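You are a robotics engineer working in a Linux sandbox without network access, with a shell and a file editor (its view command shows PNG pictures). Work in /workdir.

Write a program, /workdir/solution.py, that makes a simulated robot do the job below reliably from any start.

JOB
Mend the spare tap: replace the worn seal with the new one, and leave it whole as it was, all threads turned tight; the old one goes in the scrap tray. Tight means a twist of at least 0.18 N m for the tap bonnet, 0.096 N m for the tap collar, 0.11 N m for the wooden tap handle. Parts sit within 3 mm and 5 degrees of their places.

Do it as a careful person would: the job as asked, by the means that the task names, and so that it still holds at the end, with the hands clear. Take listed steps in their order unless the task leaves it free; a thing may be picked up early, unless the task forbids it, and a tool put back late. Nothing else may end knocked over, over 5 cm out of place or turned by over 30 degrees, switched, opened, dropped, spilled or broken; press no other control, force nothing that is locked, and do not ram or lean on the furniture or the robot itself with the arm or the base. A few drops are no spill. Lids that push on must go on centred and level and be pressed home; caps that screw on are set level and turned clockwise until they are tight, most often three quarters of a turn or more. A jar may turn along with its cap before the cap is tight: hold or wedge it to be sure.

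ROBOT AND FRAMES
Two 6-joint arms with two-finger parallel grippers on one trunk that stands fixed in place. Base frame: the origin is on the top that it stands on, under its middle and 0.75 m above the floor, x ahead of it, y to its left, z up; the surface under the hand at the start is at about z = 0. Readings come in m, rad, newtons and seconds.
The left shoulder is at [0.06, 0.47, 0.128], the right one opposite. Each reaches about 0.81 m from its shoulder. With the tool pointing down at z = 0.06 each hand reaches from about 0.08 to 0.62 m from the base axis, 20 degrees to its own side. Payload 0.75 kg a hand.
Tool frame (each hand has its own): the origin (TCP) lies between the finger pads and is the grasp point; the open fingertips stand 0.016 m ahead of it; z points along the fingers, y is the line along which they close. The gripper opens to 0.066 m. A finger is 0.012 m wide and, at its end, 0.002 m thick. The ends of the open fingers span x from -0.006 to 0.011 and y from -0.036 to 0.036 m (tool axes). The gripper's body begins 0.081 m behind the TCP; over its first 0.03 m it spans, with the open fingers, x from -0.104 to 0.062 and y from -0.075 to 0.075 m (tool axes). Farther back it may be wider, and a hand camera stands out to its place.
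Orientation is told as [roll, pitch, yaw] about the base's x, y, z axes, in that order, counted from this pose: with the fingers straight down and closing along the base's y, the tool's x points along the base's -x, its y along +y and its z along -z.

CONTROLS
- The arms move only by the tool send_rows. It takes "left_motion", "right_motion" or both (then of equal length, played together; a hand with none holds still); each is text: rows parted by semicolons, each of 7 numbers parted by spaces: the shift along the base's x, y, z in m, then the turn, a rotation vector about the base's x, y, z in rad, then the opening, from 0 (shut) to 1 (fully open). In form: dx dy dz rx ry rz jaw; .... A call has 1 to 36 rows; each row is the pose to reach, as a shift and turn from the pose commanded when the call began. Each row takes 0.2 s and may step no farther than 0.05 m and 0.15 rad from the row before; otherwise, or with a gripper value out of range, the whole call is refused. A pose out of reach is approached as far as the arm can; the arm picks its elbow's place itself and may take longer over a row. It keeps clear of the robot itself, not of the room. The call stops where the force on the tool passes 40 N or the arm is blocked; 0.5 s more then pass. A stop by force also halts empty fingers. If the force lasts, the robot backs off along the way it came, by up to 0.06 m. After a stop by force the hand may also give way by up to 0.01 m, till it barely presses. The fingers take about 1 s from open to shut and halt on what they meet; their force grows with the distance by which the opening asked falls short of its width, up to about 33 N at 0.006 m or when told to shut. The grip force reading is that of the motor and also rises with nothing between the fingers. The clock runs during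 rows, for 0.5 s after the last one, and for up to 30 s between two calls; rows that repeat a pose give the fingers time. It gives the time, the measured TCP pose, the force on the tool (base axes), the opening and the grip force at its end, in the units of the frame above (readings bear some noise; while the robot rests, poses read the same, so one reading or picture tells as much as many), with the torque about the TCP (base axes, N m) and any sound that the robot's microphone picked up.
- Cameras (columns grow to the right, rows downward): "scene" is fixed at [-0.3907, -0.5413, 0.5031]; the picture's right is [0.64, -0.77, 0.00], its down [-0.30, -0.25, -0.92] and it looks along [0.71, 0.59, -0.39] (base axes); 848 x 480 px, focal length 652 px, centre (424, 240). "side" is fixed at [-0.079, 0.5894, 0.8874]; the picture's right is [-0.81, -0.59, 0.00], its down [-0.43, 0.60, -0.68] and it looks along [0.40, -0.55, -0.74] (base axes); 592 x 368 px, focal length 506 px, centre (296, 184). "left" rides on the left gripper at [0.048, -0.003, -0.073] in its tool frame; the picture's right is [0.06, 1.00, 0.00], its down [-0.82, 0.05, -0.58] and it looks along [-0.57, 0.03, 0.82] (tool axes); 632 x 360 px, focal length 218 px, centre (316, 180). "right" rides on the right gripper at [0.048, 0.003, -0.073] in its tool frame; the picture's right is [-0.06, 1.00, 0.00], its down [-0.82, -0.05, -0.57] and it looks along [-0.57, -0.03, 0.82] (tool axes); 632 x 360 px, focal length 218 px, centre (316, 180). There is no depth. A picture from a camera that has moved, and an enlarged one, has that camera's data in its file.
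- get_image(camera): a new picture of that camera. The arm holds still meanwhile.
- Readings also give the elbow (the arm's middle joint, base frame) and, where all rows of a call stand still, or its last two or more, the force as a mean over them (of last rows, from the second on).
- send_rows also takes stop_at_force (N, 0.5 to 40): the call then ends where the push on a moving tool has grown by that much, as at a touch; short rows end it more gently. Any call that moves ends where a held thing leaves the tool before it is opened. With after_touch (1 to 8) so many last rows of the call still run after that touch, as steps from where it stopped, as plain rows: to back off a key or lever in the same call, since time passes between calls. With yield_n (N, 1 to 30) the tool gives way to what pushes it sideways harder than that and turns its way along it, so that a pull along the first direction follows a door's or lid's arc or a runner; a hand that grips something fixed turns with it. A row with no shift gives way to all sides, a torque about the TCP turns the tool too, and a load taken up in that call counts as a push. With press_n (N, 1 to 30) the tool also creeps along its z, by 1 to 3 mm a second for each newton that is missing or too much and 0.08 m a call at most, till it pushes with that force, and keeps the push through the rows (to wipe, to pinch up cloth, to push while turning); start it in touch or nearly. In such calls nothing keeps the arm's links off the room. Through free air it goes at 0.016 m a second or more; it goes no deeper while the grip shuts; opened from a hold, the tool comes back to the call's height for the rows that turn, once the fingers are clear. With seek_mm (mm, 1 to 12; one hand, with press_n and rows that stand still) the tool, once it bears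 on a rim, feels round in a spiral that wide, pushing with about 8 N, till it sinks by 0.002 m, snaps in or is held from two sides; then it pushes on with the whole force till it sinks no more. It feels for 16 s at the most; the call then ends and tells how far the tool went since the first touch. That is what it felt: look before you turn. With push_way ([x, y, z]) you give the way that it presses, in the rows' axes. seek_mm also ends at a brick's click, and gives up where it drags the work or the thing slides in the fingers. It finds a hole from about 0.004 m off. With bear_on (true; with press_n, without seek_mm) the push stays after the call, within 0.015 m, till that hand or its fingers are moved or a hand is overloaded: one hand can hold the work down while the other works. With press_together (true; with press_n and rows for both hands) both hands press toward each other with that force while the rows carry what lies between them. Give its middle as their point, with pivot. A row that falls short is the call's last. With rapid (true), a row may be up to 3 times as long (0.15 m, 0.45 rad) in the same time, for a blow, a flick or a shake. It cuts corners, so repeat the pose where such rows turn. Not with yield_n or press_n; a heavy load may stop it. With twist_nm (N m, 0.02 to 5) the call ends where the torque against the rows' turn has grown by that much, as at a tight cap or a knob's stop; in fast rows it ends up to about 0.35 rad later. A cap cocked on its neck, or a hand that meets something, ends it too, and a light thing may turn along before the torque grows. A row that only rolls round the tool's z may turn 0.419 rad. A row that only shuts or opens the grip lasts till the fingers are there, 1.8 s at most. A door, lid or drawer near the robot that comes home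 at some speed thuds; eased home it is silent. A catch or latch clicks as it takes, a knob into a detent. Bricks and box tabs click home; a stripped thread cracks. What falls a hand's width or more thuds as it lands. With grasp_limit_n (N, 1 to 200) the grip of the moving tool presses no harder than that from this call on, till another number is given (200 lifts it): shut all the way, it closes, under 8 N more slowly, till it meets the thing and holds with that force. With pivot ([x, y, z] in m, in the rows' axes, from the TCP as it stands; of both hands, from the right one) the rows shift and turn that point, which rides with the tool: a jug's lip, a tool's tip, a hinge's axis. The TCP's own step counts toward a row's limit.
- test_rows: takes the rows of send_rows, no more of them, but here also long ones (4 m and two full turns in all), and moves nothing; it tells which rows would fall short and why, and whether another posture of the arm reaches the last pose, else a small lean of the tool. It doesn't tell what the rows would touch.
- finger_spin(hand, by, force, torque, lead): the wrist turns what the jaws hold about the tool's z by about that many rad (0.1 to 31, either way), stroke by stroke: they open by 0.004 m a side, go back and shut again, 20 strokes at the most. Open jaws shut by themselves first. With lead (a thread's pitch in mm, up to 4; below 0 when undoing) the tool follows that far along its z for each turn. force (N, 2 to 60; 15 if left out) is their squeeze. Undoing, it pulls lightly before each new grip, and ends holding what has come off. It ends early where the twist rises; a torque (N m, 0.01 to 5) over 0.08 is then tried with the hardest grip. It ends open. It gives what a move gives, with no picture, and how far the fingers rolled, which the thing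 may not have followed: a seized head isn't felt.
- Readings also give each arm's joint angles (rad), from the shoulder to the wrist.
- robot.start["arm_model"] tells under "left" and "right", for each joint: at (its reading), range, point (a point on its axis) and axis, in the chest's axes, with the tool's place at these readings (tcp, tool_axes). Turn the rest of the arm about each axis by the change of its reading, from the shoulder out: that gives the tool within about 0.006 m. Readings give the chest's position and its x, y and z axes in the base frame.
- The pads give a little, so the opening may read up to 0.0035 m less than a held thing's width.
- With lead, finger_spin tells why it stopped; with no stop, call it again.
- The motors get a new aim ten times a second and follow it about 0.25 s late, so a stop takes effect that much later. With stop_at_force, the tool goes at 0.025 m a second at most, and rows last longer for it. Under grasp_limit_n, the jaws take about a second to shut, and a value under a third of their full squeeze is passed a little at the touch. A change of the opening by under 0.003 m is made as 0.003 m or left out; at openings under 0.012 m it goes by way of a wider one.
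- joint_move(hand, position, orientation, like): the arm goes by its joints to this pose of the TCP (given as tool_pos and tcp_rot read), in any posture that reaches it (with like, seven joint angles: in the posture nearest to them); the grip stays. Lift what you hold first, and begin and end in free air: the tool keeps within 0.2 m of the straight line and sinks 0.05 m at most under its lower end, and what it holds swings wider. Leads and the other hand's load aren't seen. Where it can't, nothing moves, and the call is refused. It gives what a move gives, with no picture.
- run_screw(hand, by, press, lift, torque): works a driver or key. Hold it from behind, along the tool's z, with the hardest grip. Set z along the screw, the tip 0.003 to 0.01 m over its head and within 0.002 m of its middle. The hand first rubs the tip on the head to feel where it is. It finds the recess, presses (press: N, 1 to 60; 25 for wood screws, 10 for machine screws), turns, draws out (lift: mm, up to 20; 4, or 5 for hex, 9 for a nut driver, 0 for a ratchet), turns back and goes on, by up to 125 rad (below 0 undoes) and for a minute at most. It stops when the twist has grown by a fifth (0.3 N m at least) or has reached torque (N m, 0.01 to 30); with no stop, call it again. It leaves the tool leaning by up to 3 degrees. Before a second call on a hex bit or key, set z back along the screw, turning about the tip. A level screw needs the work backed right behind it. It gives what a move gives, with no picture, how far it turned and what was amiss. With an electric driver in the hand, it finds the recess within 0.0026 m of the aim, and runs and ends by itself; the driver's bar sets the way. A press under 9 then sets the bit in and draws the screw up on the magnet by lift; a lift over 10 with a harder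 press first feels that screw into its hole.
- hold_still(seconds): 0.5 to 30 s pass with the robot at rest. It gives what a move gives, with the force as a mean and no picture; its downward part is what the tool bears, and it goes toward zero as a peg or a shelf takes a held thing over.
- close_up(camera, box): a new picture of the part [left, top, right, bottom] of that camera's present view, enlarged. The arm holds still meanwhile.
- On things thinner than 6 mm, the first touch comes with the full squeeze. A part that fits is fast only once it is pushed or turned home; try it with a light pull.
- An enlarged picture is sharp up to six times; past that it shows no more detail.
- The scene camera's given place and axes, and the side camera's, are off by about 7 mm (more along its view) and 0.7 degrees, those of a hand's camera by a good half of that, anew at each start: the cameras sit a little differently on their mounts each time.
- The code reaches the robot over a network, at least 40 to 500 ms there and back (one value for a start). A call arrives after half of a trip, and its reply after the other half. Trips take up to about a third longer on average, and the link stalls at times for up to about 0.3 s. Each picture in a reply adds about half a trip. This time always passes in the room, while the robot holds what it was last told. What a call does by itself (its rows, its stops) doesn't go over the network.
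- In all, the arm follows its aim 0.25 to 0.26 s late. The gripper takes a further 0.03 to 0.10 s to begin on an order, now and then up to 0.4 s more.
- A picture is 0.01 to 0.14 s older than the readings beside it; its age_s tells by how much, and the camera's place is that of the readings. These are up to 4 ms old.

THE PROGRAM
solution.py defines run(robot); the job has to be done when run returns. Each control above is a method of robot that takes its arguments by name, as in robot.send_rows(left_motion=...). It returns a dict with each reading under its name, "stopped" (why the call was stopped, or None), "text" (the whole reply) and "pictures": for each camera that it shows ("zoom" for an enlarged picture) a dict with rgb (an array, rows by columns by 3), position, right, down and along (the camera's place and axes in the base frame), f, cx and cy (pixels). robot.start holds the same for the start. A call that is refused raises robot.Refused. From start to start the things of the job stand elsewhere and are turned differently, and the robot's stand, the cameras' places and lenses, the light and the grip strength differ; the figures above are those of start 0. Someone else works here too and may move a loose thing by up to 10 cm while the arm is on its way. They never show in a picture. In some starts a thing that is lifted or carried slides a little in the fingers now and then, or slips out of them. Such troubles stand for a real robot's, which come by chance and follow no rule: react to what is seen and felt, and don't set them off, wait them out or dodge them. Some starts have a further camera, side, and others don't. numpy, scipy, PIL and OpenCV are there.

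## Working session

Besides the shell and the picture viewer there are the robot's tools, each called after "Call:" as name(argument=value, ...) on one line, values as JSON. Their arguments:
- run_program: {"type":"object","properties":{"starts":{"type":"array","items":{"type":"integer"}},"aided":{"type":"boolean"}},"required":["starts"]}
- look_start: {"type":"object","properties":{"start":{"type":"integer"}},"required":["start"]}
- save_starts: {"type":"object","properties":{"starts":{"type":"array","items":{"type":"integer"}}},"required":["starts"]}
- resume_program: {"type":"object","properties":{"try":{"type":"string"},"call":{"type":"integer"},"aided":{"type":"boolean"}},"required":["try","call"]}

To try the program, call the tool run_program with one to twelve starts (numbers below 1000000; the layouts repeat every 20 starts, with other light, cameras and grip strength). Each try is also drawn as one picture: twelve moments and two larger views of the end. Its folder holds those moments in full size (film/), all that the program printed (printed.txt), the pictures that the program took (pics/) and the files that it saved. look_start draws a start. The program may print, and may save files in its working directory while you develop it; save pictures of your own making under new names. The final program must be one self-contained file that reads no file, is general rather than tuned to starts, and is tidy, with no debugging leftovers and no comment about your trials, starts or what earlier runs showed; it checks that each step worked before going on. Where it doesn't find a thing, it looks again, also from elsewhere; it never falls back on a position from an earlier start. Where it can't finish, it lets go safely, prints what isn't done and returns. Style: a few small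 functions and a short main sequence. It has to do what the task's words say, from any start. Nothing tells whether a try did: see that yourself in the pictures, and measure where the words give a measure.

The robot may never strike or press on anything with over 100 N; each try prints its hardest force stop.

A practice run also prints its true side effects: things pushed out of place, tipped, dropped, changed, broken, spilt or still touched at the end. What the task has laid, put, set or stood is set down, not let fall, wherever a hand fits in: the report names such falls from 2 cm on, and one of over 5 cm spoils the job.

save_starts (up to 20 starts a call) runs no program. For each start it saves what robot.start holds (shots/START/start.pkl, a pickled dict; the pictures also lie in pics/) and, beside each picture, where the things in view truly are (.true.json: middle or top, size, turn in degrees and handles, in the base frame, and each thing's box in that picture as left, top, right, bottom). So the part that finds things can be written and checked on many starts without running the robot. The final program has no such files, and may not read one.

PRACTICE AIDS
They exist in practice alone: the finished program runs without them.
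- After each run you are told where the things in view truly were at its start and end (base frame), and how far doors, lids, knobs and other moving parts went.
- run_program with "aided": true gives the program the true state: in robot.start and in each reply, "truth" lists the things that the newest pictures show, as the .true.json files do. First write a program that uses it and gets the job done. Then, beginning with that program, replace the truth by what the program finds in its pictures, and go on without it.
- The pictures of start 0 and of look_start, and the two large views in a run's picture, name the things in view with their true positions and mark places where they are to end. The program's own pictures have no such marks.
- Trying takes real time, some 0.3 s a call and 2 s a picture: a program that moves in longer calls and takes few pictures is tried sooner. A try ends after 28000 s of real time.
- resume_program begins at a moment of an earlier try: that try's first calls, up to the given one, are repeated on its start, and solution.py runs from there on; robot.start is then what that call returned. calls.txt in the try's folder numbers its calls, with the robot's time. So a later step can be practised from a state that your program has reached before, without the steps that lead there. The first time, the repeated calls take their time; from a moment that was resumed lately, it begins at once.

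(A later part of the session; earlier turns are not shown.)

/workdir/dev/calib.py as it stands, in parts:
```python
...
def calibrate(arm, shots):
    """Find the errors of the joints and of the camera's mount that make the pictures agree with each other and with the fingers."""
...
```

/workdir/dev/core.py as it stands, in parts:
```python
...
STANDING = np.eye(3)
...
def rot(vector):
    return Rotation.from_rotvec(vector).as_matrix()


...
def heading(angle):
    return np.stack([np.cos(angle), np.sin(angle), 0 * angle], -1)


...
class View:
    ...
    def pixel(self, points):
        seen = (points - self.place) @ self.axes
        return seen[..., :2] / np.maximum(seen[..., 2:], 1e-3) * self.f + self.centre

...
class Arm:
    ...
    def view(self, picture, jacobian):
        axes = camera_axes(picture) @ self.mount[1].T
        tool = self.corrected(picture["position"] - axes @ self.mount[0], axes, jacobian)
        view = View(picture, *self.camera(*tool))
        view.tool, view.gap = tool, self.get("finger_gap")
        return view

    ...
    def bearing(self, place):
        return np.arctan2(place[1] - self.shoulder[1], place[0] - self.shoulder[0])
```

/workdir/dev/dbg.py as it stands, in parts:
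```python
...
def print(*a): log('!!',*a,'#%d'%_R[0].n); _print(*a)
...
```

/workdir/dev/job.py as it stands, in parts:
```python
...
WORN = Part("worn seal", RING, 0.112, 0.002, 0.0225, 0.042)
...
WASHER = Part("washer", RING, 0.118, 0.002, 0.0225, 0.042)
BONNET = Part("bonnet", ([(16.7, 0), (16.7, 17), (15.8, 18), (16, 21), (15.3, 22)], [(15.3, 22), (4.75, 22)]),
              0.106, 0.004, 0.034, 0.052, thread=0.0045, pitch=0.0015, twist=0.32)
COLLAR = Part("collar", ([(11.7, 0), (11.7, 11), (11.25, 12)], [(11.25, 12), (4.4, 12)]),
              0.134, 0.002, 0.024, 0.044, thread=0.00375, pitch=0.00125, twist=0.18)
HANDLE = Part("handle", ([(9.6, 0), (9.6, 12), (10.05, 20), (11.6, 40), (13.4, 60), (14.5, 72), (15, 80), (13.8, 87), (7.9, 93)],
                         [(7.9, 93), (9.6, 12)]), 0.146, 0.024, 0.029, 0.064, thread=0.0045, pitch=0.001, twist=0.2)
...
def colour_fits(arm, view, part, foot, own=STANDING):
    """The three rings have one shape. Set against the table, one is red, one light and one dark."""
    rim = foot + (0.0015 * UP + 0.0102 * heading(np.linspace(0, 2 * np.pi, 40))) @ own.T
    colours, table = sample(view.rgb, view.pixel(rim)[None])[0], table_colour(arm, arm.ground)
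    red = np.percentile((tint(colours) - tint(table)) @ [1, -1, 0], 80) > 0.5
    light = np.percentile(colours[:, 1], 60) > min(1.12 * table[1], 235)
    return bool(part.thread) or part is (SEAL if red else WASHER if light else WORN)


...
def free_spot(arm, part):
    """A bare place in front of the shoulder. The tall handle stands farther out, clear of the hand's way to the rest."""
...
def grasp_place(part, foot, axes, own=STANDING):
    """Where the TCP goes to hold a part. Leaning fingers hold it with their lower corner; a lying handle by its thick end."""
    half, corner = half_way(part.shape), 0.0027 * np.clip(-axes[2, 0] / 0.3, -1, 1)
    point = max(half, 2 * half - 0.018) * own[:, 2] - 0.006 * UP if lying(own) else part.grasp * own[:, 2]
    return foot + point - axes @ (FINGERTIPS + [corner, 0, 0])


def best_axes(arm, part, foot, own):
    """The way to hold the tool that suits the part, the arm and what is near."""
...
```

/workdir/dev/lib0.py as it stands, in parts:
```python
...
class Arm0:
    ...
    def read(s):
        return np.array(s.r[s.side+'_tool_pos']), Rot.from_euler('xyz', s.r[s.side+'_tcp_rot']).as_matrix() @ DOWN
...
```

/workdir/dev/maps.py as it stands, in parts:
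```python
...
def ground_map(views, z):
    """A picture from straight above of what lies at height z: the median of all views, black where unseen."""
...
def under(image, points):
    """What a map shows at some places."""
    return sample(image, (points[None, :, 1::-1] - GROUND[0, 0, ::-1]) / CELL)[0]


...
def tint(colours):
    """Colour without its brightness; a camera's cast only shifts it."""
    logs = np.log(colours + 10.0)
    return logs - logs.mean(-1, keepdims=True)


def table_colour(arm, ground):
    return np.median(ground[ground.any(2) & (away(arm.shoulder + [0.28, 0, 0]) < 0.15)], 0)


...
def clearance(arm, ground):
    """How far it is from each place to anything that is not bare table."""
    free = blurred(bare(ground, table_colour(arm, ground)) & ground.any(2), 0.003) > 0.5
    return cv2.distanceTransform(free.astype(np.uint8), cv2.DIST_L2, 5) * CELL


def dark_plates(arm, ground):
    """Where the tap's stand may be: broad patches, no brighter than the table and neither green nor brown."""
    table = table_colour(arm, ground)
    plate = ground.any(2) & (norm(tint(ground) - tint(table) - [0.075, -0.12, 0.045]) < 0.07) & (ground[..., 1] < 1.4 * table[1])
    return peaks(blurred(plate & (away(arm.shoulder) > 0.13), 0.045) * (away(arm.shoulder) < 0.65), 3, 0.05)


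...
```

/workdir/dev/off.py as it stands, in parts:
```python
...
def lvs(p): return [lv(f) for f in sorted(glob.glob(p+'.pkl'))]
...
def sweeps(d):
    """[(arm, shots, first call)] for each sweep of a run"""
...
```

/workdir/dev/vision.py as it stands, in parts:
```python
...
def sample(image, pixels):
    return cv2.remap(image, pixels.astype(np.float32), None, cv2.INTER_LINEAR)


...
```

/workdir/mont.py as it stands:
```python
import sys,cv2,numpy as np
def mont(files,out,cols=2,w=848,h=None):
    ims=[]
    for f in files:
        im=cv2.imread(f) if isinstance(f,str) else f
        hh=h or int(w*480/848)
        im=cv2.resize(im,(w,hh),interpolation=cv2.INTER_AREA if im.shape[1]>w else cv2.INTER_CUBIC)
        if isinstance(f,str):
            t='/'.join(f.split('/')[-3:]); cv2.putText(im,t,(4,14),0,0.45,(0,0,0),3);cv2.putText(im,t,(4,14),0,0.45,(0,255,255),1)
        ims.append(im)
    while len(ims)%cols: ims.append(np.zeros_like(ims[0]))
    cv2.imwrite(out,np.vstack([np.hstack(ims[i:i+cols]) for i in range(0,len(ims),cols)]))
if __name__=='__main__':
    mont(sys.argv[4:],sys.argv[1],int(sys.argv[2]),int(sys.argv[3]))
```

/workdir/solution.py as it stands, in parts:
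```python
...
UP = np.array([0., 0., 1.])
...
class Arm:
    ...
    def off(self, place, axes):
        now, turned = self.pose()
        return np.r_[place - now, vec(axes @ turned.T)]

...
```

```bash
cd /workdir; cat dev/dbg.py; cat dev/build.sh dev/lg.sh dev/emb.sh dev/sv.py dev/c.py; cat dev/off.py
```

```text
import pickle, time, base64, zlib, traceback, sys
np.set_printoptions(precision=4, suppress=True, linewidth=200)
def log(*a):
    with open('log.txt','a') as f: _print(*a,file=f)
_print=print
def print(*a): log('!!',*a,'#%d'%_R[0].n); _print(*a)
_n=[0]; _step=['']; STATE=None; STOP=None; FAULT=None; _R=[None]; _W={}
def keep(name,v,**kw):
    _n[0]+=1
    d={k:x for k,x in vars(v).items() if k in('f','centre','place','axes','tool','gap')}; d.update(kw)
    d['jpg']=cv2.imencode('.jpg',v.rgb[...,::-1],[1,93])[1]
    pickle.dump(d,open('v%03d_%s.pkl'%(_n[0],name),'wb')); return v
def truth(r):
    return {t['name']:t for t in r.get('truth',[])}
def tl(robot,*names):
    return ' '.join('%s %s %s/%s'%(n.split()[-1] if 'seal' not in n else n.replace(' seal',''),(np.array(t.get('centre',t.get('top')))*1000).round().astype(int).tolist(),t['yaw'],t.get('tilt')) for n,t in robot.T.items() if any(n.endswith(k) for k in names))
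def who():
    f,out=sys._getframe(2),[]
    while f and f.f_code.co_name!='persist':
        if f.f_code.co_name not in('shift','go','nudge','<genexpr>','sight','g'): out.append(f.f_code.co_name)
        f=f.f_back
    return '<'.join(out[:3])
_send=Arm.send
def send(arm,rows,**kw):
    w=who()
    if FAULT: FAULT(arm,w,rows)
    try: _send(arm,rows,**kw)
    finally:
        p,R=arm.pose()
        log(' .',w,'#%d'%arm.robot.n,'p',(p*1000).round(1),'t',np.degrees(R[:2,2]).round(1),'gap %.1f'%(arm.get('finger_gap')*1000),'F',arm.get('force'),'T',arm.get('torque')[2],'q6 %.2f'%arm.wrist(),arm.stopped[:70],*[l[:60] for l in arm.reply['text'].split('\n') if 'heard' in l or 'out of reach' in l])
Arm.send=send
class Proxy:
    def __init__(s,robot,n=0): s._r,s.n,s.start,s.Refused=robot,n,robot.start,robot.Refused; s.T=truth(robot.start)
    def __getattr__(s,k):
        def f(**kw):
            s.n+=1; r=getattr(s._r,k)(**kw); s.T.update(truth(r)); s.clock=r.get('clock',0)
            with open('calls.pkl','ab') as f: pickle.dump((s.n,k,kw,{a:b for a,b in r.items() if a!='pictures'}),f)
            return r
        return f
PARTS={p.name:p for p in(WORN,SEAL,WASHER,BONNET,COLLAR,HANDLE)}
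def _slim(p): return dict(p,rgb=np.zeros((*p['rgb'].shape[:2],0),np.uint8))
def _enc(v):
    if isinstance(v,Part): return ('PART',v.name)
    if isinstance(v,np.ndarray) and v.ndim==3 and v.size>1e5: return ('IMG',cv2.imencode('.jpg',v,[1,92])[1])
    if isinstance(v,np.ndarray) and v.ndim==2 and v.size>1e5: return ('RED',np.clip(v,0,255).astype(np.uint8))
    if isinstance(v,list): return [_enc(x) for x in v]
    if isinstance(v,dict): return {_enc(k):_enc(x) for k,x in v.items()}
    return v
def _dec(v):
    if isinstance(v,tuple) and len(v)==2 and isinstance(v[0],str): return PARTS[v[1]] if v[0]=='PART' else cv2.imdecode(v[1],1) if v[0]=='IMG' else v[1].astype(np.float32)
    if isinstance(v,list): return [_dec(x) for x in v]
    if isinstance(v,dict): return {_dec(k):_dec(x) for k,x in v.items()}
    return v
def checkpoint(k,name,attempt):
    arms={}
    for arm in _W.values():
        d={a:_enc(v) for a,v in vars(arm).items() if a not in('robot','picture','reply')}
        d['picture']=_slim(arm.picture); d['reply']={a:v for a,v in arm.reply.items() if a not in('pictures','arm_model','truth','text')}; arms[arm.side]=d
    robot=_R[0]
    open('cp_%02d%s_%s_call%d.txt'%(k,'r'*attempt,name,robot.n),'w').write("STATE='%s'\n"%base64.b64encode(zlib.compress(pickle.dumps((k,attempt,arms,robot.n,{c:_slim(p) for c,p in robot.start['pictures'].items()},robot.T)))).decode())
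_k=[0,0,0]
_persist,_finish,_let_go,_pick=persist,finish,let_go,pick
def finish(arm,part):
    if _k[0]>=_k[1]: _finish(arm,part)
def let_go(arm,part):
    if sys._getframe(1).f_code.co_name=='persist': checkpoint(_k[0],_step[0],1)
    _let_go(arm,part)
def pick(arm,part):
    if _k[2]: _k[2]=0; raise Trouble('resumed')
    _pick(arm,part); log('   picked',tl(arm.robot,'stand',part.name.split()[-1]))
def persist(arm,step,part):
    _k[0]+=1
    if _k[0]<_k[1]: return True
    _step[0]=step.__name__+'_'+part.name.split()[-1]
    if _step[0]==STOP: raise SystemExit
    checkpoint(_k[0],_step[0],0)
    log('==',_step[0],'call',arm.robot.n,'t',arm.reply['clock'])
    try: return _persist(arm,step,part)
    finally: log('   truth',tl(arm.robot,'stand',part.name.split()[-1]))
_fit=fit
def fit(views,shape,guess,span,axes=np.eye(3),lean=0.0):
    p,A,sc=_fit(views,shape,guess,span,axes,lean)
    w=who()
    if len(views)<3:
        if len(views)>1: keep(_step[0],views[1],shape=shape,fit=p,fit_axes=A,guess=guess,score=sc,who=w,span=span)
        keep(_step[0],views[0],shape=shape,fit=p,fit_axes=A,guess=guess,score=sc,who=w,span=span)
        log('    fit v%03d'%_n[0],w.split('<')[0],(p*1000).round(1),'d',((p-guess)*1000).round(1),'s %.2f'%sc,'tool',(views[0].tool[1].T@(p-views[0].tool[0])*1000).round(1),np.degrees(A[:2,2]).round(1) if lean else '')
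    return p,A,sc
_take_stock=take_stock
def take_stock(arm,part):
    try: _take_stock(arm,part)
    finally: cv2.imwrite('map%d_%s.png'%(arm.robot.n,arm.side),arm.ground[...,::-1]); log('   stock',[p.name for p in arm.stack],arm.tap,arm.tray)
_Worker=Worker
def Worker(robot,side,stack):
    if not STATE: arm=_Worker(robot,side,stack)
    else:
        k,attempt,arms,robot.n,cams,robot.T=pickle.loads(zlib.decompress(base64.b64decode(STATE)))
        robot.start=dict(robot.start,pictures=cams); _k[1]=k; _k[2]=attempt
        arm=_Worker.__new__(_Worker); vars(arm).update(_dec(arms[side])); arm.robot=robot; stack[:]=arm.stack; arm.stack=stack
    _W[side]=arm; return arm
_run=run
def run(robot):
    _R[0]=Proxy(robot)
    try: _run(_R[0]); log('== end',_R[0].n)
    except SystemExit: print('stopped')
    except Exception: log(traceback.format_exc()); print(traceback.format_exc()[-400:])
#!/bin/bash
# build.sh [checkpoint file or -] [stop step] [extra py file]
cd /workdir; (cat dev/core.py dev/vision.py dev/calib.py dev/maps.py dev/job.py dev/dbg.py; [ -f "$1" ] && cat $1; [ -n "$2" ] && echo "STOP='$2'"; [ -f "$3" ] && cat $3) > solution.py; python3 -c "import solution"
#!/bin/bash
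cat "$@" | sed -E "s/np.float64//g; s/array//g; s/stopped in row ([0-9]*) \((right|left) hand\): /STOP\1 /; s/['()]//g; s/, /,/g; s/\[ +/[/g; s/ +\]/]/g; s/\. / /g; s/\.\]/]/g" | tr -s ' ' | cut -c1-${W:-200}
#!/bin/bash
echo "STATE='$(base64 -w0 $1)'"
# sv.py cols width run n n n [run n n]  -> /tmp/m.jpg
exec(open('/workdir/dev/off.py').read())
ims=[]
for a in sys.argv[3:]:
    if '_' in a: d=a
    else:
        lo,hi=(a.split('-')*2)[:2]
        for n in range(int(lo),int(hi)+1): ims+=[show(v) for v in lvs('/workdir/runs/%s/v%03d_*'%(d,n))]
mont(ims,'/tmp/m.jpg',int(sys.argv[1]),int(sys.argv[2]))
exec(open('/workdir/dev/off.py').read())
def dump(d,a,b,side='right'):
    for n,k,kw,r in calls(d):
        if a<=n<=b:
            if k!='send_rows': print(n,k); continue
            m=kw.get(side+'_motion','')
            print(n,'t%.1f'%r['clock'],'rows',m.count(';')+1,'p',(np.array(r[side+'_tool_pos'])*1000).round().astype(int),'gap',r[side+'_finger_gap'],'g',r[side+'_grasp_force'],'F',r[side+'_force'],(r['stopped'] or '')[:150],'|'.join(l for l in r['text'].split('\n') if 'sound' in l or 'hear' in l))
import glob,sys,json
for f in ('core','vision','calib','maps','job'): exec(open('/workdir/dev/%s.py'%f).read())
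import pickle,time
np.set_printoptions(precision=4, suppress=True, linewidth=200)
sys.path.insert(0,'/workdir')
from mont import mont
log=print
def lv(f):
    v=View.__new__(View); vars(v).update(pickle.load(open(f,'rb'))); v.name=f
    if hasattr(v,'jpg'): v.rgb=cv2.imdecode(v.jpg,1)[...,::-1].copy()
    if not hasattr(v,'gap'): v.gap=.066
    return v
def lvs(p): return [lv(f) for f in sorted(glob.glob(p+'.pkl'))]
def draw(v,shape,p,axes=np.eye(3),im=None,col=(255,0,255),k=1):
    if im is None: im=cv2.resize(np.ascontiguousarray(v.rgb[...,::-1]),None,fx=k,fy=k,interpolation=cv2.INTER_CUBIC)
    pts,_=outline(shape,(v.place-p)@axes)
    pts=pts[v.shows(p+pts@axes.T)]
    for u in v.pixel(p+pts@axes.T): cv2.circle(im,tuple(int(round(x*16)) for x in np.clip((u+.5)*k-.5,-1e4,1e4)),16,col,-1,cv2.LINE_AA,4)
    return im
def true0(s):
    T={}
    for f in glob.glob('/workdir/shots/%d/pics/*.true.json'%(s%20)):
        for t in json.load(open(f))['things']: T[t['name']]=t
    return T
def calls(d):
    out=[]
    with open(d+'/calls.pkl','rb') as f:
        while True:
            try: out.append(pickle.load(f))
            except EOFError: return out
def show(v):
    im=draw(v,v.shape,v.fit,v.fit_axes) if hasattr(v,'fit') else np.ascontiguousarray(v.rgb[...,::-1])
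    t='/'.join(v.name.split('/')[-2:])[:-4]+(' %.2f'%v.score if hasattr(v,'score') else '')
    cv2.putText(im,t,(4,18),0,0.6,(0,0,0),4);cv2.putText(im,t,(4,18),0,0.6,(0,255,255),1);return im
class _Rb: pass
def picture(d,name):
    p=json.load(open('%s/pics/%s.json'%(d,name))); p['rgb']=cv2.imread('%s/pics/%s.png'%(d,name))[...,::-1].copy(); return p
def sweeps(d):
    """[(arm, shots, first call)] for each sweep of a run"""
    rb=_Rb(); rb.start=pickle.load(open('/workdir/shots/0/start.pkl','rb')); rb.start=dict(rb.start,pictures={s:picture(d,'000_'+s) for s in('left','right')})
    names=sorted((f.split('/')[-1][:-5] for f in glob.glob(d+'/pics/*.json') if '/000_' not in f),key=lambda s:int(s.split('_')[0]))
    C=calls(d); out=[]; cur=[]; i=0; arms={}
    for n,k,kw,r in C:
        if k=='send_rows': last=r
        if k in('get_image','close_up'):
            name=names[i]; i+=1
            if k=='get_image':
                if cur and n!=cur[-1][0]+2: cur=[]
                cur.append((n,kw['camera'],name,last))
                if len(cur)==len(SURVEY): out.append(cur); cur=[]
    res=[]
    for cur in out:
        side=cur[0][1]; shots=[]
        if side not in arms: arms[side]=Worker(rb,side,[])
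        arm=arms[side]
        for n,_,name,r in cur:
            arm.reply=r; p=picture(d,name)
            if not shots and not hasattr(arm,'m0'):
                place,axes=arm.reading(); arm.mount=arm.m0=axes.T@(p['position']-place),axes.T@camera_axes(p)
            shots.append((p,arm.jacobian()))
        res.append((arm,shots,cur[0][0],arm.get('finger_gap')))
    return res
```

```bash
cd /workdir; grep -n "def approach" -A28 dev/old/job_v2.py; grep -n "^HANDLE" -A2 dev/old/job_v2.py; grep -n "def colour_fits" -A12 dev/old/job_v2.py
```

```text
230:def approach(arm, part, foot, axes):
231-    """Look at a part from two places over it and go down to it; the tall handle is met from the side."""
232-    mounted, tall = part in arm.stack, part is HANDLE
233-    clear = (0.085 if tall else STEM_TOP + 0.014 - part.seat if mounted else 0.04) * UP
234-    short = 0.05 * heading(arm.bearing(foot)) * tall
235-    arm.grip(part.room)
236-    travel(arm, grasp_place(part, foot, axes) - short + clear + (0.045 * axes[:, 1] + 0.015 * UP) * (not tall), axes)
237-    if mounted:
238-        foot = sight(arm, stacked(arm.stack), arm.tap, 0.028, 0.008) + part.seat * UP
239-    foot = sight(arm, part.shape, foot, 0.003 if mounted else 0.014, 0.006)
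240-    aside = enlarged(arm, part.shape, foot, 0.004)
241-    arm.go(grasp_place(part, foot, axes) - short + clear * (0.4 if tall else 1), axes)
242-    foot = sight(arm, part.shape, foot, 0.005, 0.005, earlier=[aside])
243-    arm.settle(grasp_place(part, foot, axes) - short + clear * (not tall), axes, within=0.002)
244-    arm.go(grasp_place(part, foot, axes), axes, pace=0.015)
245-    return foot
246-
247-
248-def comes_away(arm):
249-    """Whether the held part follows a light pull."""
250-    height = arm.pose()[0][2]
251-    arm.send([np.zeros(6)] * 14, press_n=2, push_way=[0, 0, 1])
252-    return arm.pose()[0][2] > height + 0.004
253-
254-
255-def unscrew(arm, part, foot):
256-    """Turn a part off stroke by stroke. The push on it keeps the loose stand from sliding."""
257-    rise, risen = part.pitch * STROKE / np.pi, foot[2] - part.seat - arm.tap[2]
258-    for stroke in range(1, 12):
28:HANDLE = Part("handle", ([(9.6, 0), (9.6, 12), (10.05, 20), (11.6, 40), (13.4, 60), (14.5, 72), (15, 80), (13.8, 87), (7.9, 93)],
29-                         [(7.9, 93), (9.6, 12)]), 0.146, 0.024, 0.025, 0.064, thread=0.0045, pitch=0.001, twist=0.2)
30-FINGERTIPS = np.array([0.003, 0, 0.016])
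138:def colour_fits(view, part, foot):
139-    """The three rings have one shape and are told apart by their colours."""
140-    face = foot + 0.006 * UP + 0.008 * heading(np.linspace(0, 2 * np.pi, 24))
141-    red, green, _ = np.median(sample(view.rgb, view.pixel(face)[None])[0], 0)
142-    return bool(part.thread) or part is (SEAL if red > 1.5 * green else WASHER if green > 135 else WORN)
143-
144-
145-def find_tap(arm, part):
146-    """Find the tap, and see whether the part is on it."""
147-    rest = [other for other in arm.stack if other is not part]
148-    for guess in [arm.tap] * (arm.tap is not None) + dark_plates(arm, arm.ground):
149-        views = overlook(arm, stacked(rest + [part]), guess, 0.035)
150-        place, _, score = max((fit(views, stacked(parts), guess, [0.035, 0.035, 0.005]) for parts in (rest, rest + [part])),
```

```bash
cd /workdir; grep -E "^==|^!!|^   stock" runs/026_start102/log.txt | head -20; grep -E "fit v0(6[0-9])" runs/026_start102/log.txt; ls runs/026_start102/*.png; cat > /tmp/col.py <<'E'
exec(open('/workdir/dev/off.py').read())
d='/workdir/runs/026_start102'
g=cv2.imread(sorted(glob.glob(d+'/map*_right.png'))[0])[...,::-1]
class A: shoulder=np.array([.06,-.47,.128])
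table=table_colour(A,g); print(table)
for n in range(56,72):
    for v in lvs(d+'/v%03d_*'%n):
        rim=v.fit+(0.0015*UP+0.0102*heading(np.linspace(0,2*np.pi,40)))
        c=sample(v.rgb,v.pixel(rim)[None])[0]
        print(n,v.who,round(v.score,2),v.fit,np.percentile((tint(c)-tint(table))@[1,-1,0],[50,80,90]),np.percentile(c[:,1],60)/table[1])
E
python3 /tmp/col.py
```

```text
== park_handle call 10 t 15.8
   stock ['worn seal', 'washer', 'bonnet', 'collar', 'handle'] [ 0.2602 -0.0771  0.0031] None
== park_collar call 143 t 178.5
== park_bonnet call 227 t 279.2
== park_washer call 318 t 385.3
== scrap_seal call 371 t 9.4
   stock ['worn seal'] [ 0.2577 -0.0809  0.0033] [0.332 0.182 0.004]
== mount_seal call 461 t 438.2
!! new seal: not found #485
   stock [] [ 0.2597 -0.0782  0.0013] None
!! new seal: not found #550
   stock [] [ 0.2602 -0.0774  0.0013] None
!! new seal: not found #615
   stock [] [ 0.2599 -0.0776  0.0013] None
!! new seal: not found #680
   stock [] [ 0.2599 -0.0777  0.0013] None
!! new seal: not found #745
!! Not done: mount the new seal; mount the washer; mount the bonnet; mount the collar; mount the handle #745
== end 750
    fit v060 in_hand [334.6 183.7  48.3] d [ 1.2  0.2 -3.5] s 0.73 tool [ 2.7  1.2 21. ] 
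    fit v061 set_down [331.1 181.4   6.2] d [-1.2  1.6  3. ] s 0.70 tool [ 4.5  1.1 24. ] 
    fit v063 find_loose [ 242.7 -347.8   26.2] d [-5.3  8.2 14.2] s 0.76 tool [ -7.5  10.1 299.5] 
    fit v065 find_loose [ 302.  -752.7   23.6] d [-18.   -2.7  11.6] s 0.14 tool [-11.6 -33.4 321.8] 
    fit v067 find_loose [ 327.6 -736.2   -2.1] d [ 13.6 -16.2 -14.1] s 0.12 tool [-12.6 -18.7 365.3] 
    fit v069 find_loose [ 554.7 -296.    -5.1] d [ 12.7  -2.  -17.1] s 0.30 tool [-10.6 -12.2 361. ] 
runs/026_start102/film.png
runs/026_start102/map403_left.png
runs/026_start102/map42_right.png
runs/026_start102/map522_right.png
runs/026_start102/map587_right.png
runs/026_start102/map652_right.png
runs/026_start102/map717_right.png
[132. 177. 154.]
56 approach<pick<pick 0.49 [ 0.2586 -0.0789  0.1175] [0.3255 0.3423 0.3546] 0.5819209039548022
57 approach<pick<pick 0.44 [ 0.2583 -0.0822  0.114 ] [0.3272 0.3515 0.3612] 0.5446327683615819
58 approach<pick<pick 0.44 [ 0.2583 -0.0822  0.114 ] [0.3203 0.3329 0.3504] 0.5333333333333333
59 centre<clasp<pick 0.5 [ 0.2577 -0.0823  0.114 ] [0.3182 0.3346 0.3898] 0.4033898305084746
60 in_hand<set_down<scrap 0.73 [0.3346 0.1837 0.0483] [0.3409 0.3638 0.3879] 0.49265536723163833
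61 set_down<scrap 0.7 [0.3311 0.1814 0.0062] [0.3388 0.3678 0.3931] 0.296045197740113
62 find_loose<pick<pick 0.76 [ 0.2427 -0.3478  0.0262] [0.4663 0.6263 0.8161] 1.1807909604519775
63 find_loose<pick<pick 0.76 [ 0.2427 -0.3478  0.0262] [0.4389 0.574  0.6005] 1.2146892655367232
64 find_loose<pick<pick 0.14 [ 0.302  -0.7527  0.0236] [0.4948 0.5041 0.5185] 1.0451977401129944
65 find_loose<pick<pick 0.14 [ 0.302  -0.7527  0.0236] [0.4974 0.5296 0.5389] 1.0892655367231638
66 find_loose<pick<pick 0.12 [ 0.3276 -0.7362 -0.0021] [0.0174 0.0513 0.0634] 1.310734463276836
67 find_loose<pick<pick 0.12 [ 0.3276 -0.7362 -0.0021] [0.0227 0.046  0.0529] 1.192090395480226
68 find_loose<pick<pick 0.3 [ 0.5547 -0.296  -0.0051] [0.5289 0.6605 0.7197] 0.2790960451977401
69 find_loose<pick<pick 0.3 [ 0.5547 -0.296  -0.0051] [0.2382 0.2562 0.2566] 0.24858757062146894
70 find_loose<pick<pick 0.13 [ 0.3282 -0.7365 -0.003 ] [0.0115 0.0444 0.0594] 1.1073446327683616
71 find_loose<pick<pick 0.13 [ 0.3282 -0.7365 -0.003 ] [0.0234 0.0547 0.0689] 1.2598870056497176
```

```bash
cd /workdir; sed -i 's/@ \[1, -1, 0\], 80) > 0.5$/@ [1, -1, 0], 80) > 0.44/' dev/job.py; grep -n "80) >" dev/job.py; dev/build.sh; cat > /tmp/t1.py <<'E'
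exec(open('/workdir/dev/off.py').read())
# smoke test of the geometric helpers
arm,shots,n,gap=sweeps('/workdir/runs/026_start103')[0]
t=time.time(); calibrate(arm,shots); print(time.time()-t)
views=[arm.view(*s) for s in shots]; arm.ground=arm.first=ground_map(views,0.006)
arm.tap=dark_plates(arm,arm.ground)[0]; print(arm.tap)
arm.stack[:]=[WORN,WASHER,BONNET,COLLAR,HANDLE]
for part in (HANDLE,COLLAR,WORN):
    t=time.time(); print(best_axes(arm,part,arm.tap+part.seat*UP,STANDING),time.time()-t)
arm.stack[:]=[]
sp=free_spot(arm,HANDLE); print(sp); arm.places[HANDLE]=sp
s2=free_spot(arm,COLLAR); print(s2)
t=time.time(); A=best_axes(arm,COLLAR,s2,STANDING); print(A,time.time()-t, arm.bearing(s2))
del arm.places[HANDLE]
A=best_axes(arm,HANDLE,sp,STANDING); print(A,arm.bearing(sp))
own=rot(1.0*UP)@rot([0,np.pi/2,0]); A=best_axes(arm,HANDLE,sp+.015*UP,own); print(own,A, grasp_place(HANDLE,sp+.015*UP,A,own))
free=clearance(arm,arm.ground); print(under(free,np.array([sp,s2,arm.tap])))
E
python3 /tmp/t1.py
```

```text
159:    red = np.percentile((tint(colours) - tint(table)) @ [1, -1, 0], 80) > 0.44
3.9884891510009766
[ 0.182 -0.088  0.   ]
[[-0.3039 -0.9527  0.    ]
 [-0.9527  0.3039  0.    ]
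 [ 0.      0.     -1.    ]] 0.029662132263183594
[[-0.3039 -0.9527  0.    ]
 [-0.9527  0.3039  0.    ]
 [ 0.      0.     -1.    ]] 0.029843807220458984
[[-0.3039 -0.9527  0.    ]
 [-0.9527  0.3039  0.    ]
 [ 0.      0.     -1.    ]] 0.03174948692321777
[ 0.49 -0.47  0.  ]
[ 0.3  -0.47  0.  ]
[[-1.     -0.0008  0.    ]
 [-0.0008  1.      0.    ]
 [ 0.      0.     -1.    ]] 0.046743154525756836 0.0008336805071501392
[[-1.     -0.0005  0.    ]
 [-0.0005  1.      0.    ]
 [ 0.      0.     -1.    ]] 0.0004652244372441989
[[ 0.     -0.8415  0.5403]
 [ 0.      0.5403  0.8415]
 [-1.      0.      0.    ]] [[-0.5162 -0.8415 -0.1597]
 [-0.8039  0.5403 -0.2487]
 [ 0.2955 -0.     -0.9553]] [ 0.5335 -0.4023  0.0241]
[0.1263 0.1071 0.    ]
```

Call:
run_program(starts=[100,102,103,109,110,112,113,114,115,116,117,118], aided=true)

```text
start 100: the program ran to its end; ended at 1061 s after 889 calls; force stops 0; side effects: none; picture: runs/027_start100/film.png
truly, at the start (base frame, m): spare tap stand middle [0.217, -0.089, 0.076], turned -87.0 degrees; new seal middle [0.195, -0.315, 0.027], turned -108.0 degrees; tap bonnet middle [0.217, -0.089, 0.117], turned -87.0 degrees; tap collar middle [0.217, -0.089, 0.14], turned -87.0 degrees; wooden tap handle middle [0.217, -0.089, 0.193], turned -87.0 degrees; tap scrap top [0.232, 0.118, 0.004], turned -73.0 degrees; spare tap leaflet middle [0.49, -0.146, 0.133], turned -100.0 degrees; seal board middle [0.195, -0.315, 0.017], turned -108.0 degrees
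truly, at the end (base frame, m): spare tap stand middle [0.217, -0.089, 0.076], turned -86.0 degrees; new seal middle [0.217, -0.089, 0.115], turned 44.0 degrees; tap bonnet middle [0.217, -0.089, 0.117], turned -41.0 degrees; tap collar middle [0.217, -0.089, 0.14], turned -33.0 degrees; wooden tap handle middle [0.217, -0.089, 0.193], turned -179.0 degrees; worn seal middle [0.232, 0.12, 0.007], turned -76.0 degrees; tap scrap top [0.232, 0.118, 0.004], turned -73.0 degrees; seal board middle [0.195, -0.315, 0.017], turned -108.0 degrees

start 102: the program ran to its end; ended at 1079 s after 910 calls; force stops 0; side effects: none; picture: runs/027_start102/film.png
truly, at the start (base frame, m): spare tap stand middle [0.267, -0.079, 0.076], turned -142.0 degrees; new seal middle [0.248, -0.35, 0.027], turned -85.0 degrees; tap bonnet middle [0.267, -0.079, 0.117], turned -142.0 degrees; tap collar middle [0.267, -0.079, 0.14], turned -142.0 degrees; wooden tap handle middle [0.267, -0.079, 0.193], turned -142.0 degrees; tap scrap top [0.336, 0.186, 0.004], turned -94.0 degrees; scrap tray middle [0.336, 0.186, 0.013], turned -94.0 degrees; seal board middle [0.248, -0.35, 0.017], turned -85.0 degrees; spare tap leaflet middle [0.595, -0.159, 0.133], turned -96.0 degrees
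truly, at the end (base frame, m): spare tap stand middle [0.267, -0.079, 0.076], turned -142.0 degrees; new seal middle [0.267, -0.079, 0.115], turned 85.0 degrees; tap bonnet middle [0.267, -0.079, 0.117], turned -88.0 degrees; tap collar middle [0.267, -0.079, 0.14], turned -78.0 degrees; wooden tap handle middle [0.267, -0.079, 0.193], turned 131.0 degrees; worn seal middle [0.338, 0.187, 0.007], turned -119.0 degrees; tap scrap top [0.336, 0.186, 0.004], turned -94.0 degrees; seal board middle [0.248, -0.35, 0.017], turned -85.0 degrees; scrap tray middle [0.336, 0.186, 0.013], turned -94.0 degrees

start 103: the program ran to its end; ended at 2520 s after 1702 calls; force stops 2, the hardest at 47 N; side effects: none; picture: runs/027_start103/film.png
truly, at the start (base frame, m): spare tap stand middle [0.187, -0.081, 0.076], turned -109.0 degrees; new seal middle [0.182, -0.358, 0.027], turned -108.0 degrees; tap bonnet middle [0.187, -0.081, 0.117], turned -109.0 degrees; tap collar middle [0.187, -0.081, 0.14], turned -109.0 degrees; wooden tap handle middle [0.187, -0.081, 0.193], turned -109.0 degrees; tap scrap top [0.211, 0.135, 0.004], turned -69.0 degrees; spare tap leaflet middle [0.497, -0.053, 0.133], turned -91.0 degrees; scrap tray middle [0.211, 0.135, 0.013], turned -69.0 degrees; seal board middle [0.182, -0.358, 0.017], turned -108.0 degrees
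truly, at the end (base frame, m): 
collar: the held thing left the tool
bonnet: something is in the way
bonnet: the held thing left the tool
collar: not seen where it should be
collar: something is in the way
collar: something is in the way
collar: the held thing left the tool
collar: it does not get tight
collar: not seen where it should be
collar: the force on the tool passed its limit at 46 N (the readings are from after the stop)
collar: the force on the tool passed its limit at 47 N (the readings are from after the stop)
Not done: mount the collar; mount the handle

start 109: the program ran to its end; ended at 1287 s after 918 calls; force stops 0; side effects: none; picture: runs/027_start109/film.png
truly, at the start (base frame, m): spare tap stand middle [0.209, -0.052, 0.076], turned -114.0 degrees; new seal middle [0.245, -0.299, 0.027], turned -106.0 degrees; tap bonnet middle [0.209, -0.052, 0.117], turned -114.0 degrees; tap collar middle [0.209, -0.052, 0.14], turned -114.0 degrees; wooden tap handle middle [0.209, -0.052, 0.193], turned -114.0 degrees; tap scrap top [0.311, 0.204, 0.004], turned -110.0 degrees; scrap tray middle [0.311, 0.204, 0.013], turned -110.0 degrees; spare tap leaflet middle [0.542, -0.006, 0.133], turned -94.0 degrees; seal board middle [0.245, -0.299, 0.017], turned -106.0 degrees
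truly, at the end (base frame, m): spare tap stand middle [0.208, -0.052, 0.076], turned -114.0 degrees; new seal middle [0.209, -0.052, 0.115], turned 67.0 degrees; tap bonnet middle [0.208, -0.052, 0.117], turned -114.0 degrees; tap collar middle [0.208, -0.052, 0.14], turned -37.0 degrees; wooden tap handle middle [0.208, -0.052, 0.193], turned 161.0 degrees; worn seal middle [0.311, 0.203, 0.007], turned -85.0 degrees; tap scrap top [0.311, 0.204, 0.004], turned -110.0 degrees; seal board middle [0.245, -0.299, 0.017], turned -106.0 degrees; scrap tray middle [0.311, 0.204, 0.013], turned -110.0 degrees

start 110: the program ran to its end; ended at 1128 s after 924 calls; force stops 0; side effects: none; picture: runs/027_start110/film.png
truly, at the start (base frame, m): spare tap stand middle [0.303, -0.091, 0.076], turned -54.0 degrees; new seal middle [0.257, -0.341, 0.027], turned -95.0 degrees; tap bonnet middle [0.303, -0.091, 0.117], turned -54.0 degrees; tap collar middle [0.303, -0.091, 0.14], turned -54.0 degrees; wooden tap handle middle [0.303, -0.091, 0.193], turned -54.0 degrees; tap scrap top [0.354, 0.15, 0.004], turned -93.0 degrees; scrap tray middle [0.354, 0.15, 0.013], turned -93.0 degrees; seal board middle [0.257, -0.341, 0.017], turned -95.0 degrees; spare tap leaflet middle [0.598, -0.002, 0.133], turned -81.0 degrees
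truly, at the end (base frame, m): spare tap stand middle [0.303, -0.091, 0.076], turned -54.0 degrees; new seal middle [0.303, -0.092, 0.115], turned 75.0 degrees; tap bonnet middle [0.303, -0.091, 0.117], turned 17.0 degrees; tap collar middle [0.303, -0.091, 0.14], turned 24.0 degrees; wooden tap handle middle [0.303, -0.091, 0.193], turned -144.0 degrees; worn seal middle [0.351, 0.15, 0.007], turned -36.0 degrees; tap scrap top [0.354, 0.15, 0.004], turned -93.0 degrees; seal board middle [0.257, -0.341, 0.017], turned -95.0 degrees

start 112: the program ran to its end; ended at 1103 s after 907 calls; force stops 0; side effects: none; picture: runs/027_start112/film.png
truly, at the start (base frame, m): spare tap stand middle [0.178, -0.075, 0.076], turned -102.0 degrees; new seal middle [0.143, -0.247, 0.027], turned -118.0 degrees; tap bonnet middle [0.178, -0.075, 0.117], turned -102.0 degrees; tap collar middle [0.178, -0.075, 0.14], turned -102.0 degrees; wooden tap handle middle [0.178, -0.075, 0.193], turned -102.0 degrees; tap scrap top [0.173, 0.116, 0.004], turned -76.0 degrees; seal board middle [0.143, -0.247, 0.017], turned -118.0 degrees; spare tap leaflet middle [0.446, 0.074, 0.133], turned -72.0 degrees
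truly, at the end (base frame, m): spare tap stand middle [0.177, -0.075, 0.076], turned -101.0 degrees; new seal middle [0.178, -0.076, 0.115], turned 87.0 degrees; friction washer middle [0.178, -0.076, 0.121], turned 37.0 degrees; tap bonnet middle [0.177, -0.075, 0.117], turned -108.0 degrees; tap collar middle [0.177, -0.075, 0.14], turned -25.0 degrees; wooden tap handle middle [0.177, -0.075, 0.193], turned 82.0 degrees; worn seal middle [0.175, 0.11, 0.007], turned -103.0 degrees; tap scrap top [0.173, 0.116, 0.004], turned -76.0 degrees; seal board middle [0.143, -0.245, 0.017], turned -118.0 degrees

start 113: the program ran to its end; ended at 1263 s after 967 calls; force stops 0; side effects: none; picture: runs/027_start113/film.png
truly, at the start (base frame, m): spare tap stand middle [0.173, -0.086, 0.076], turned -58.0 degrees; new seal middle [0.177, -0.29, 0.027], turned -108.0 degrees; tap bonnet middle [0.173, -0.086, 0.117], turned -58.0 degrees; tap collar middle [0.173, -0.086, 0.14], turned -58.0 degrees; wooden tap handle middle [0.173, -0.086, 0.193], turned -58.0 degrees; tap scrap top [0.27, 0.178, 0.004], turned -103.0 degrees; spare tap leaflet middle [0.497, -0.128, 0.133], turned -89.0 degrees; scrap tray middle [0.27, 0.178, 0.013], turned -103.0 degrees; seal board middle [0.177, -0.29, 0.017], turned -108.0 degrees
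truly, at the end (base frame, m): spare tap stand middle [0.173, -0.086, 0.076], turned -58.0 degrees; new seal middle [0.174, -0.087, 0.115], turned 39.0 degrees; tap bonnet middle [0.173, -0.086, 0.117], turned 21.0 degrees; tap collar middle [0.173, -0.086, 0.14], turned 4.0 degrees; wooden tap handle middle [0.173, -0.086, 0.193], turned -147.0 degrees; worn seal middle [0.267, 0.175, 0.007], turned -35.0 degrees; tap scrap top [0.27, 0.178, 0.004], turned -103.0 degrees; seal board middle [0.177, -0.29, 0.017], turned -108.0 degrees; scrap tray middle [0.27, 0.178, 0.013], turned -103.0 degrees
washer: the held thing left the tool

start 114: the program ran to its end; ended at 1152 s after 966 calls; force stops 0; side effects: none; picture: runs/027_start114/film.png
truly, at the start (base frame, m): spare tap stand middle [0.325, -0.018, 0.076], turned -145.0 degrees; new seal middle [0.298, -0.221, 0.027], turned -77.0 degrees; tap bonnet middle [0.325, -0.018, 0.117], turned -145.0 degrees; tap collar middle [0.325, -0.018, 0.14], turned -145.0 degrees; wooden tap handle middle [0.325, -0.018, 0.193], turned -145.0 degrees; tap scrap top [0.307, 0.22, 0.004], turned -106.0 degrees; scrap tray middle [0.307, 0.22, 0.013], turned -106.0 degrees; seal board middle [0.298, -0.221, 0.017], turned -77.0 degrees; spare tap leaflet middle [0.593, -0.049, 0.133], turned -82.0 degrees
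truly, at the end (base frame, m): spare tap stand middle [0.322, -0.018, 0.076], turned -143.0 degrees; new seal middle [0.321, -0.019, 0.115], turned 80.0 degrees; friction washer middle [0.322, -0.018, 0.121], turned -3.0 degrees; tap bonnet middle [0.322, -0.018, 0.117], turned -163.0 degrees; tap collar middle [0.322, -0.018, 0.14], turned -83.0 degrees; wooden tap handle middle [0.322, -0.018, 0.193], turned 125.0 degrees; worn seal middle [0.305, 0.22, 0.007], turned -127.0 degrees; tap scrap top [0.307, 0.22, 0.004], turned -106.0 degrees; seal board middle [0.298, -0.221, 0.017], turned -77.0 degrees; scrap tray middle [0.307, 0.22, 0.013], turned -106.0 degrees
bonnet: not seen where it should be

start 115: the program ran to its end; ended at 1223 s after 1034 calls; force stops 0; side effects: none; picture: runs/027_start115/film.png
truly, at the start (base frame, m): spare tap stand middle [0.171, -0.034, 0.076], turned -70.0 degrees; new seal middle [0.224, -0.272, 0.027], turned -81.0 degrees; tap bonnet middle [0.171, -0.034, 0.117], turned -70.0 degrees; tap collar middle [0.171, -0.034, 0.14], turned -70.0 degrees; wooden tap handle middle [0.171, -0.034, 0.193], turned -70.0 degrees; tap scrap top [0.301, 0.153, 0.004], turned -84.0 degrees; scrap tray middle [0.301, 0.153, 0.013], turned -84.0 degrees; seal board middle [0.224, -0.272, 0.017], turned -81.0 degrees; spare tap leaflet middle [0.544, -0.052, 0.133], turned -91.0 degrees
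truly, at the end (base frame, m): spare tap stand middle [0.171, -0.034, 0.076], turned -70.0 degrees; new seal middle [0.171, -0.034, 0.115], turned 88.0 degrees; tap bonnet middle [0.171, -0.034, 0.117], turned -2.0 degrees; tap collar middle [0.171, -0.034, 0.14], turned 5.0 degrees; wooden tap handle middle [0.171, -0.034, 0.193], turned 168.0 degrees; worn seal middle [0.296, 0.154, 0.007], turned -48.0 degrees; tap scrap top [0.301, 0.152, 0.004], turned -84.0 degrees; seal board middle [0.224, -0.272, 0.017], turned -81.0 degrees; scrap tray middle [0.301, 0.152, 0.013], turned -84.0 degrees
worn seal: not seen where it should be
washer: not seen where it should be

start 116: the program ran to its end; ended at 1318 s after 890 calls; force stops 3, the hardest at 46 N; side effects: none; picture: runs/027_start116/film.png
truly, at the start (base frame, m): spare tap stand middle [0.248, -0.088, 0.076], turned -63.0 degrees; new seal middle [0.203, -0.288, 0.027], turned -80.0 degrees; tap bonnet middle [0.248, -0.088, 0.117], turned -63.0 degrees; tap collar middle [0.248, -0.088, 0.14], turned -63.0 degrees; wooden tap handle middle [0.248, -0.088, 0.193], turned -63.0 degrees; tap scrap top [0.288, 0.144, 0.004], turned -79.0 degrees; scrap tray middle [0.288, 0.144, 0.013], turned -79.0 degrees; seal board middle [0.203, -0.288, 0.017], turned -80.0 degrees; spare tap leaflet middle [0.542, -0.028, 0.133], turned -97.0 degrees
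truly, at the end (base frame, m): spare tap stand middle [0.235, -0.068, 0.076], turned -67.0 degrees; new seal middle [0.226, -0.102, 0.014], turned 71.0 degrees; friction washer middle [0.237, -0.499, 0.003], turned -136.0 degrees; tap bonnet middle [0.268, -0.41, 0.011], turned 160.0 degrees; tap collar middle [0.302, -0.472, 0.006], turned 143.0 degrees; wooden tap handle middle [0.489, -0.473, 0.047], turned -12.0 degrees; worn seal middle [0.286, 0.146, 0.007], turned -48.0 degrees; tap scrap top [0.288, 0.144, 0.004], turned -79.0 degrees; seal board middle [0.203, -0.287, 0.017], turned -80.0 degrees
new seal: the held thing left the tool
new seal: the held thing left the tool
new seal: not seen where it should be
new seal: the force on the tool passed its limit at 46 N (the readings are from after the stop)
new seal: the force on the tool passed its limit at 40 N (the readings are from after the stop)
new seal: something is in the way
new seal: not seen where it should be
new seal: the force on the tool passed its limit at 40 N (the readings are from after the stop)
Not done: mount the new seal; mount the washer; mount the bonnet; mount the collar; mount the handle

start 117: the program ran to its end; ended at 1699 s after 1436 calls; force stops 0; side effects: none; picture: runs/027_start117/film.png
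truly, at the start (base frame, m): spare tap stand middle [0.18, -0.02, 0.076], turned -121.0 degrees; new seal middle [0.11, -0.302, 0.027], turned -101.0 degrees; tap bonnet middle [0.18, -0.02, 0.117], turned -121.0 degrees; tap collar middle [0.18, -0.02, 0.14], turned -121.0 degrees; wooden tap handle middle [0.18, -0.02, 0.193], turned -121.0 degrees; tap scrap top [0.198, 0.193, 0.004], turned -87.0 degrees; spare tap leaflet middle [0.448, 0.051, 0.133], turned -79.0 degrees; scrap tray middle [0.198, 0.193, 0.013], turned -87.0 degrees; seal board middle [0.11, -0.302, 0.017], turned -101.0 degrees
truly, at the end (base frame, m): spare tap stand middle [0.179, -0.02, 0.076], turned -121.0 degrees; new seal middle [0.179, -0.021, 0.115], turned 37.0 degrees; tap bonnet middle [0.179, -0.02, 0.117], turned -74.0 degrees; tap collar middle [0.179, -0.02, 0.14], turned -141.0 degrees; wooden tap handle middle [0.179, -0.02, 0.193], turned 133.0 degrees; worn seal middle [0.2, 0.194, 0.007], turned -95.0 degrees; tap scrap top [0.198, 0.193, 0.004], turned -87.0 degrees; seal board middle [0.109, -0.302, 0.017], turned -101.0 degrees; scrap tray middle [0.198, 0.193, 0.013], turned -87.0 degrees
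handle: the held thing left the tool
collar: the held thing left the tool
washer: not seen where it should be
washer: something is in the way
washer: something is in the way
washer: something is in the way

start 118: the program ran to its end; ended at 1252 s after 1008 calls; force stops 0; side effects: none; picture: runs/027_start118/film.png
truly, at the start (base frame, m): spare tap stand middle [0.244, -0.142, 0.076], turned -69.0 degrees; new seal middle [0.269, -0.36, 0.027], turned -86.0 degrees; tap bonnet middle [0.244, -0.142, 0.117], turned -69.0 degrees; tap collar middle [0.244, -0.142, 0.14], turned -69.0 degrees; wooden tap handle middle [0.244, -0.142, 0.193], turned -69.0 degrees; tap scrap top [0.347, 0.106, 0.004], turned -63.0 degrees; seal board middle [0.269, -0.36, 0.017], turned -86.0 degrees; spare tap leaflet middle [0.591, -0.112, 0.133], turned -78.0 degrees
truly, at the end (base frame, m): spare tap stand middle [0.241, -0.143, 0.076], turned -68.0 degrees; new seal middle [0.242, -0.142, 0.115], turned 93.0 degrees; tap bonnet middle [0.241, -0.143, 0.117], turned 7.0 degrees; tap collar middle [0.241, -0.143, 0.14], turned -11.0 degrees; wooden tap handle middle [0.241, -0.143, 0.193], turned -168.0 degrees; worn seal middle [0.345, 0.111, 0.007], turned -48.0 degrees; tap scrap top [0.347, 0.106, 0.004], turned -63.0 degrees; seal board middle [0.269, -0.361, 0.017], turned -86.0 degrees
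washer: the held thing left the tool
```

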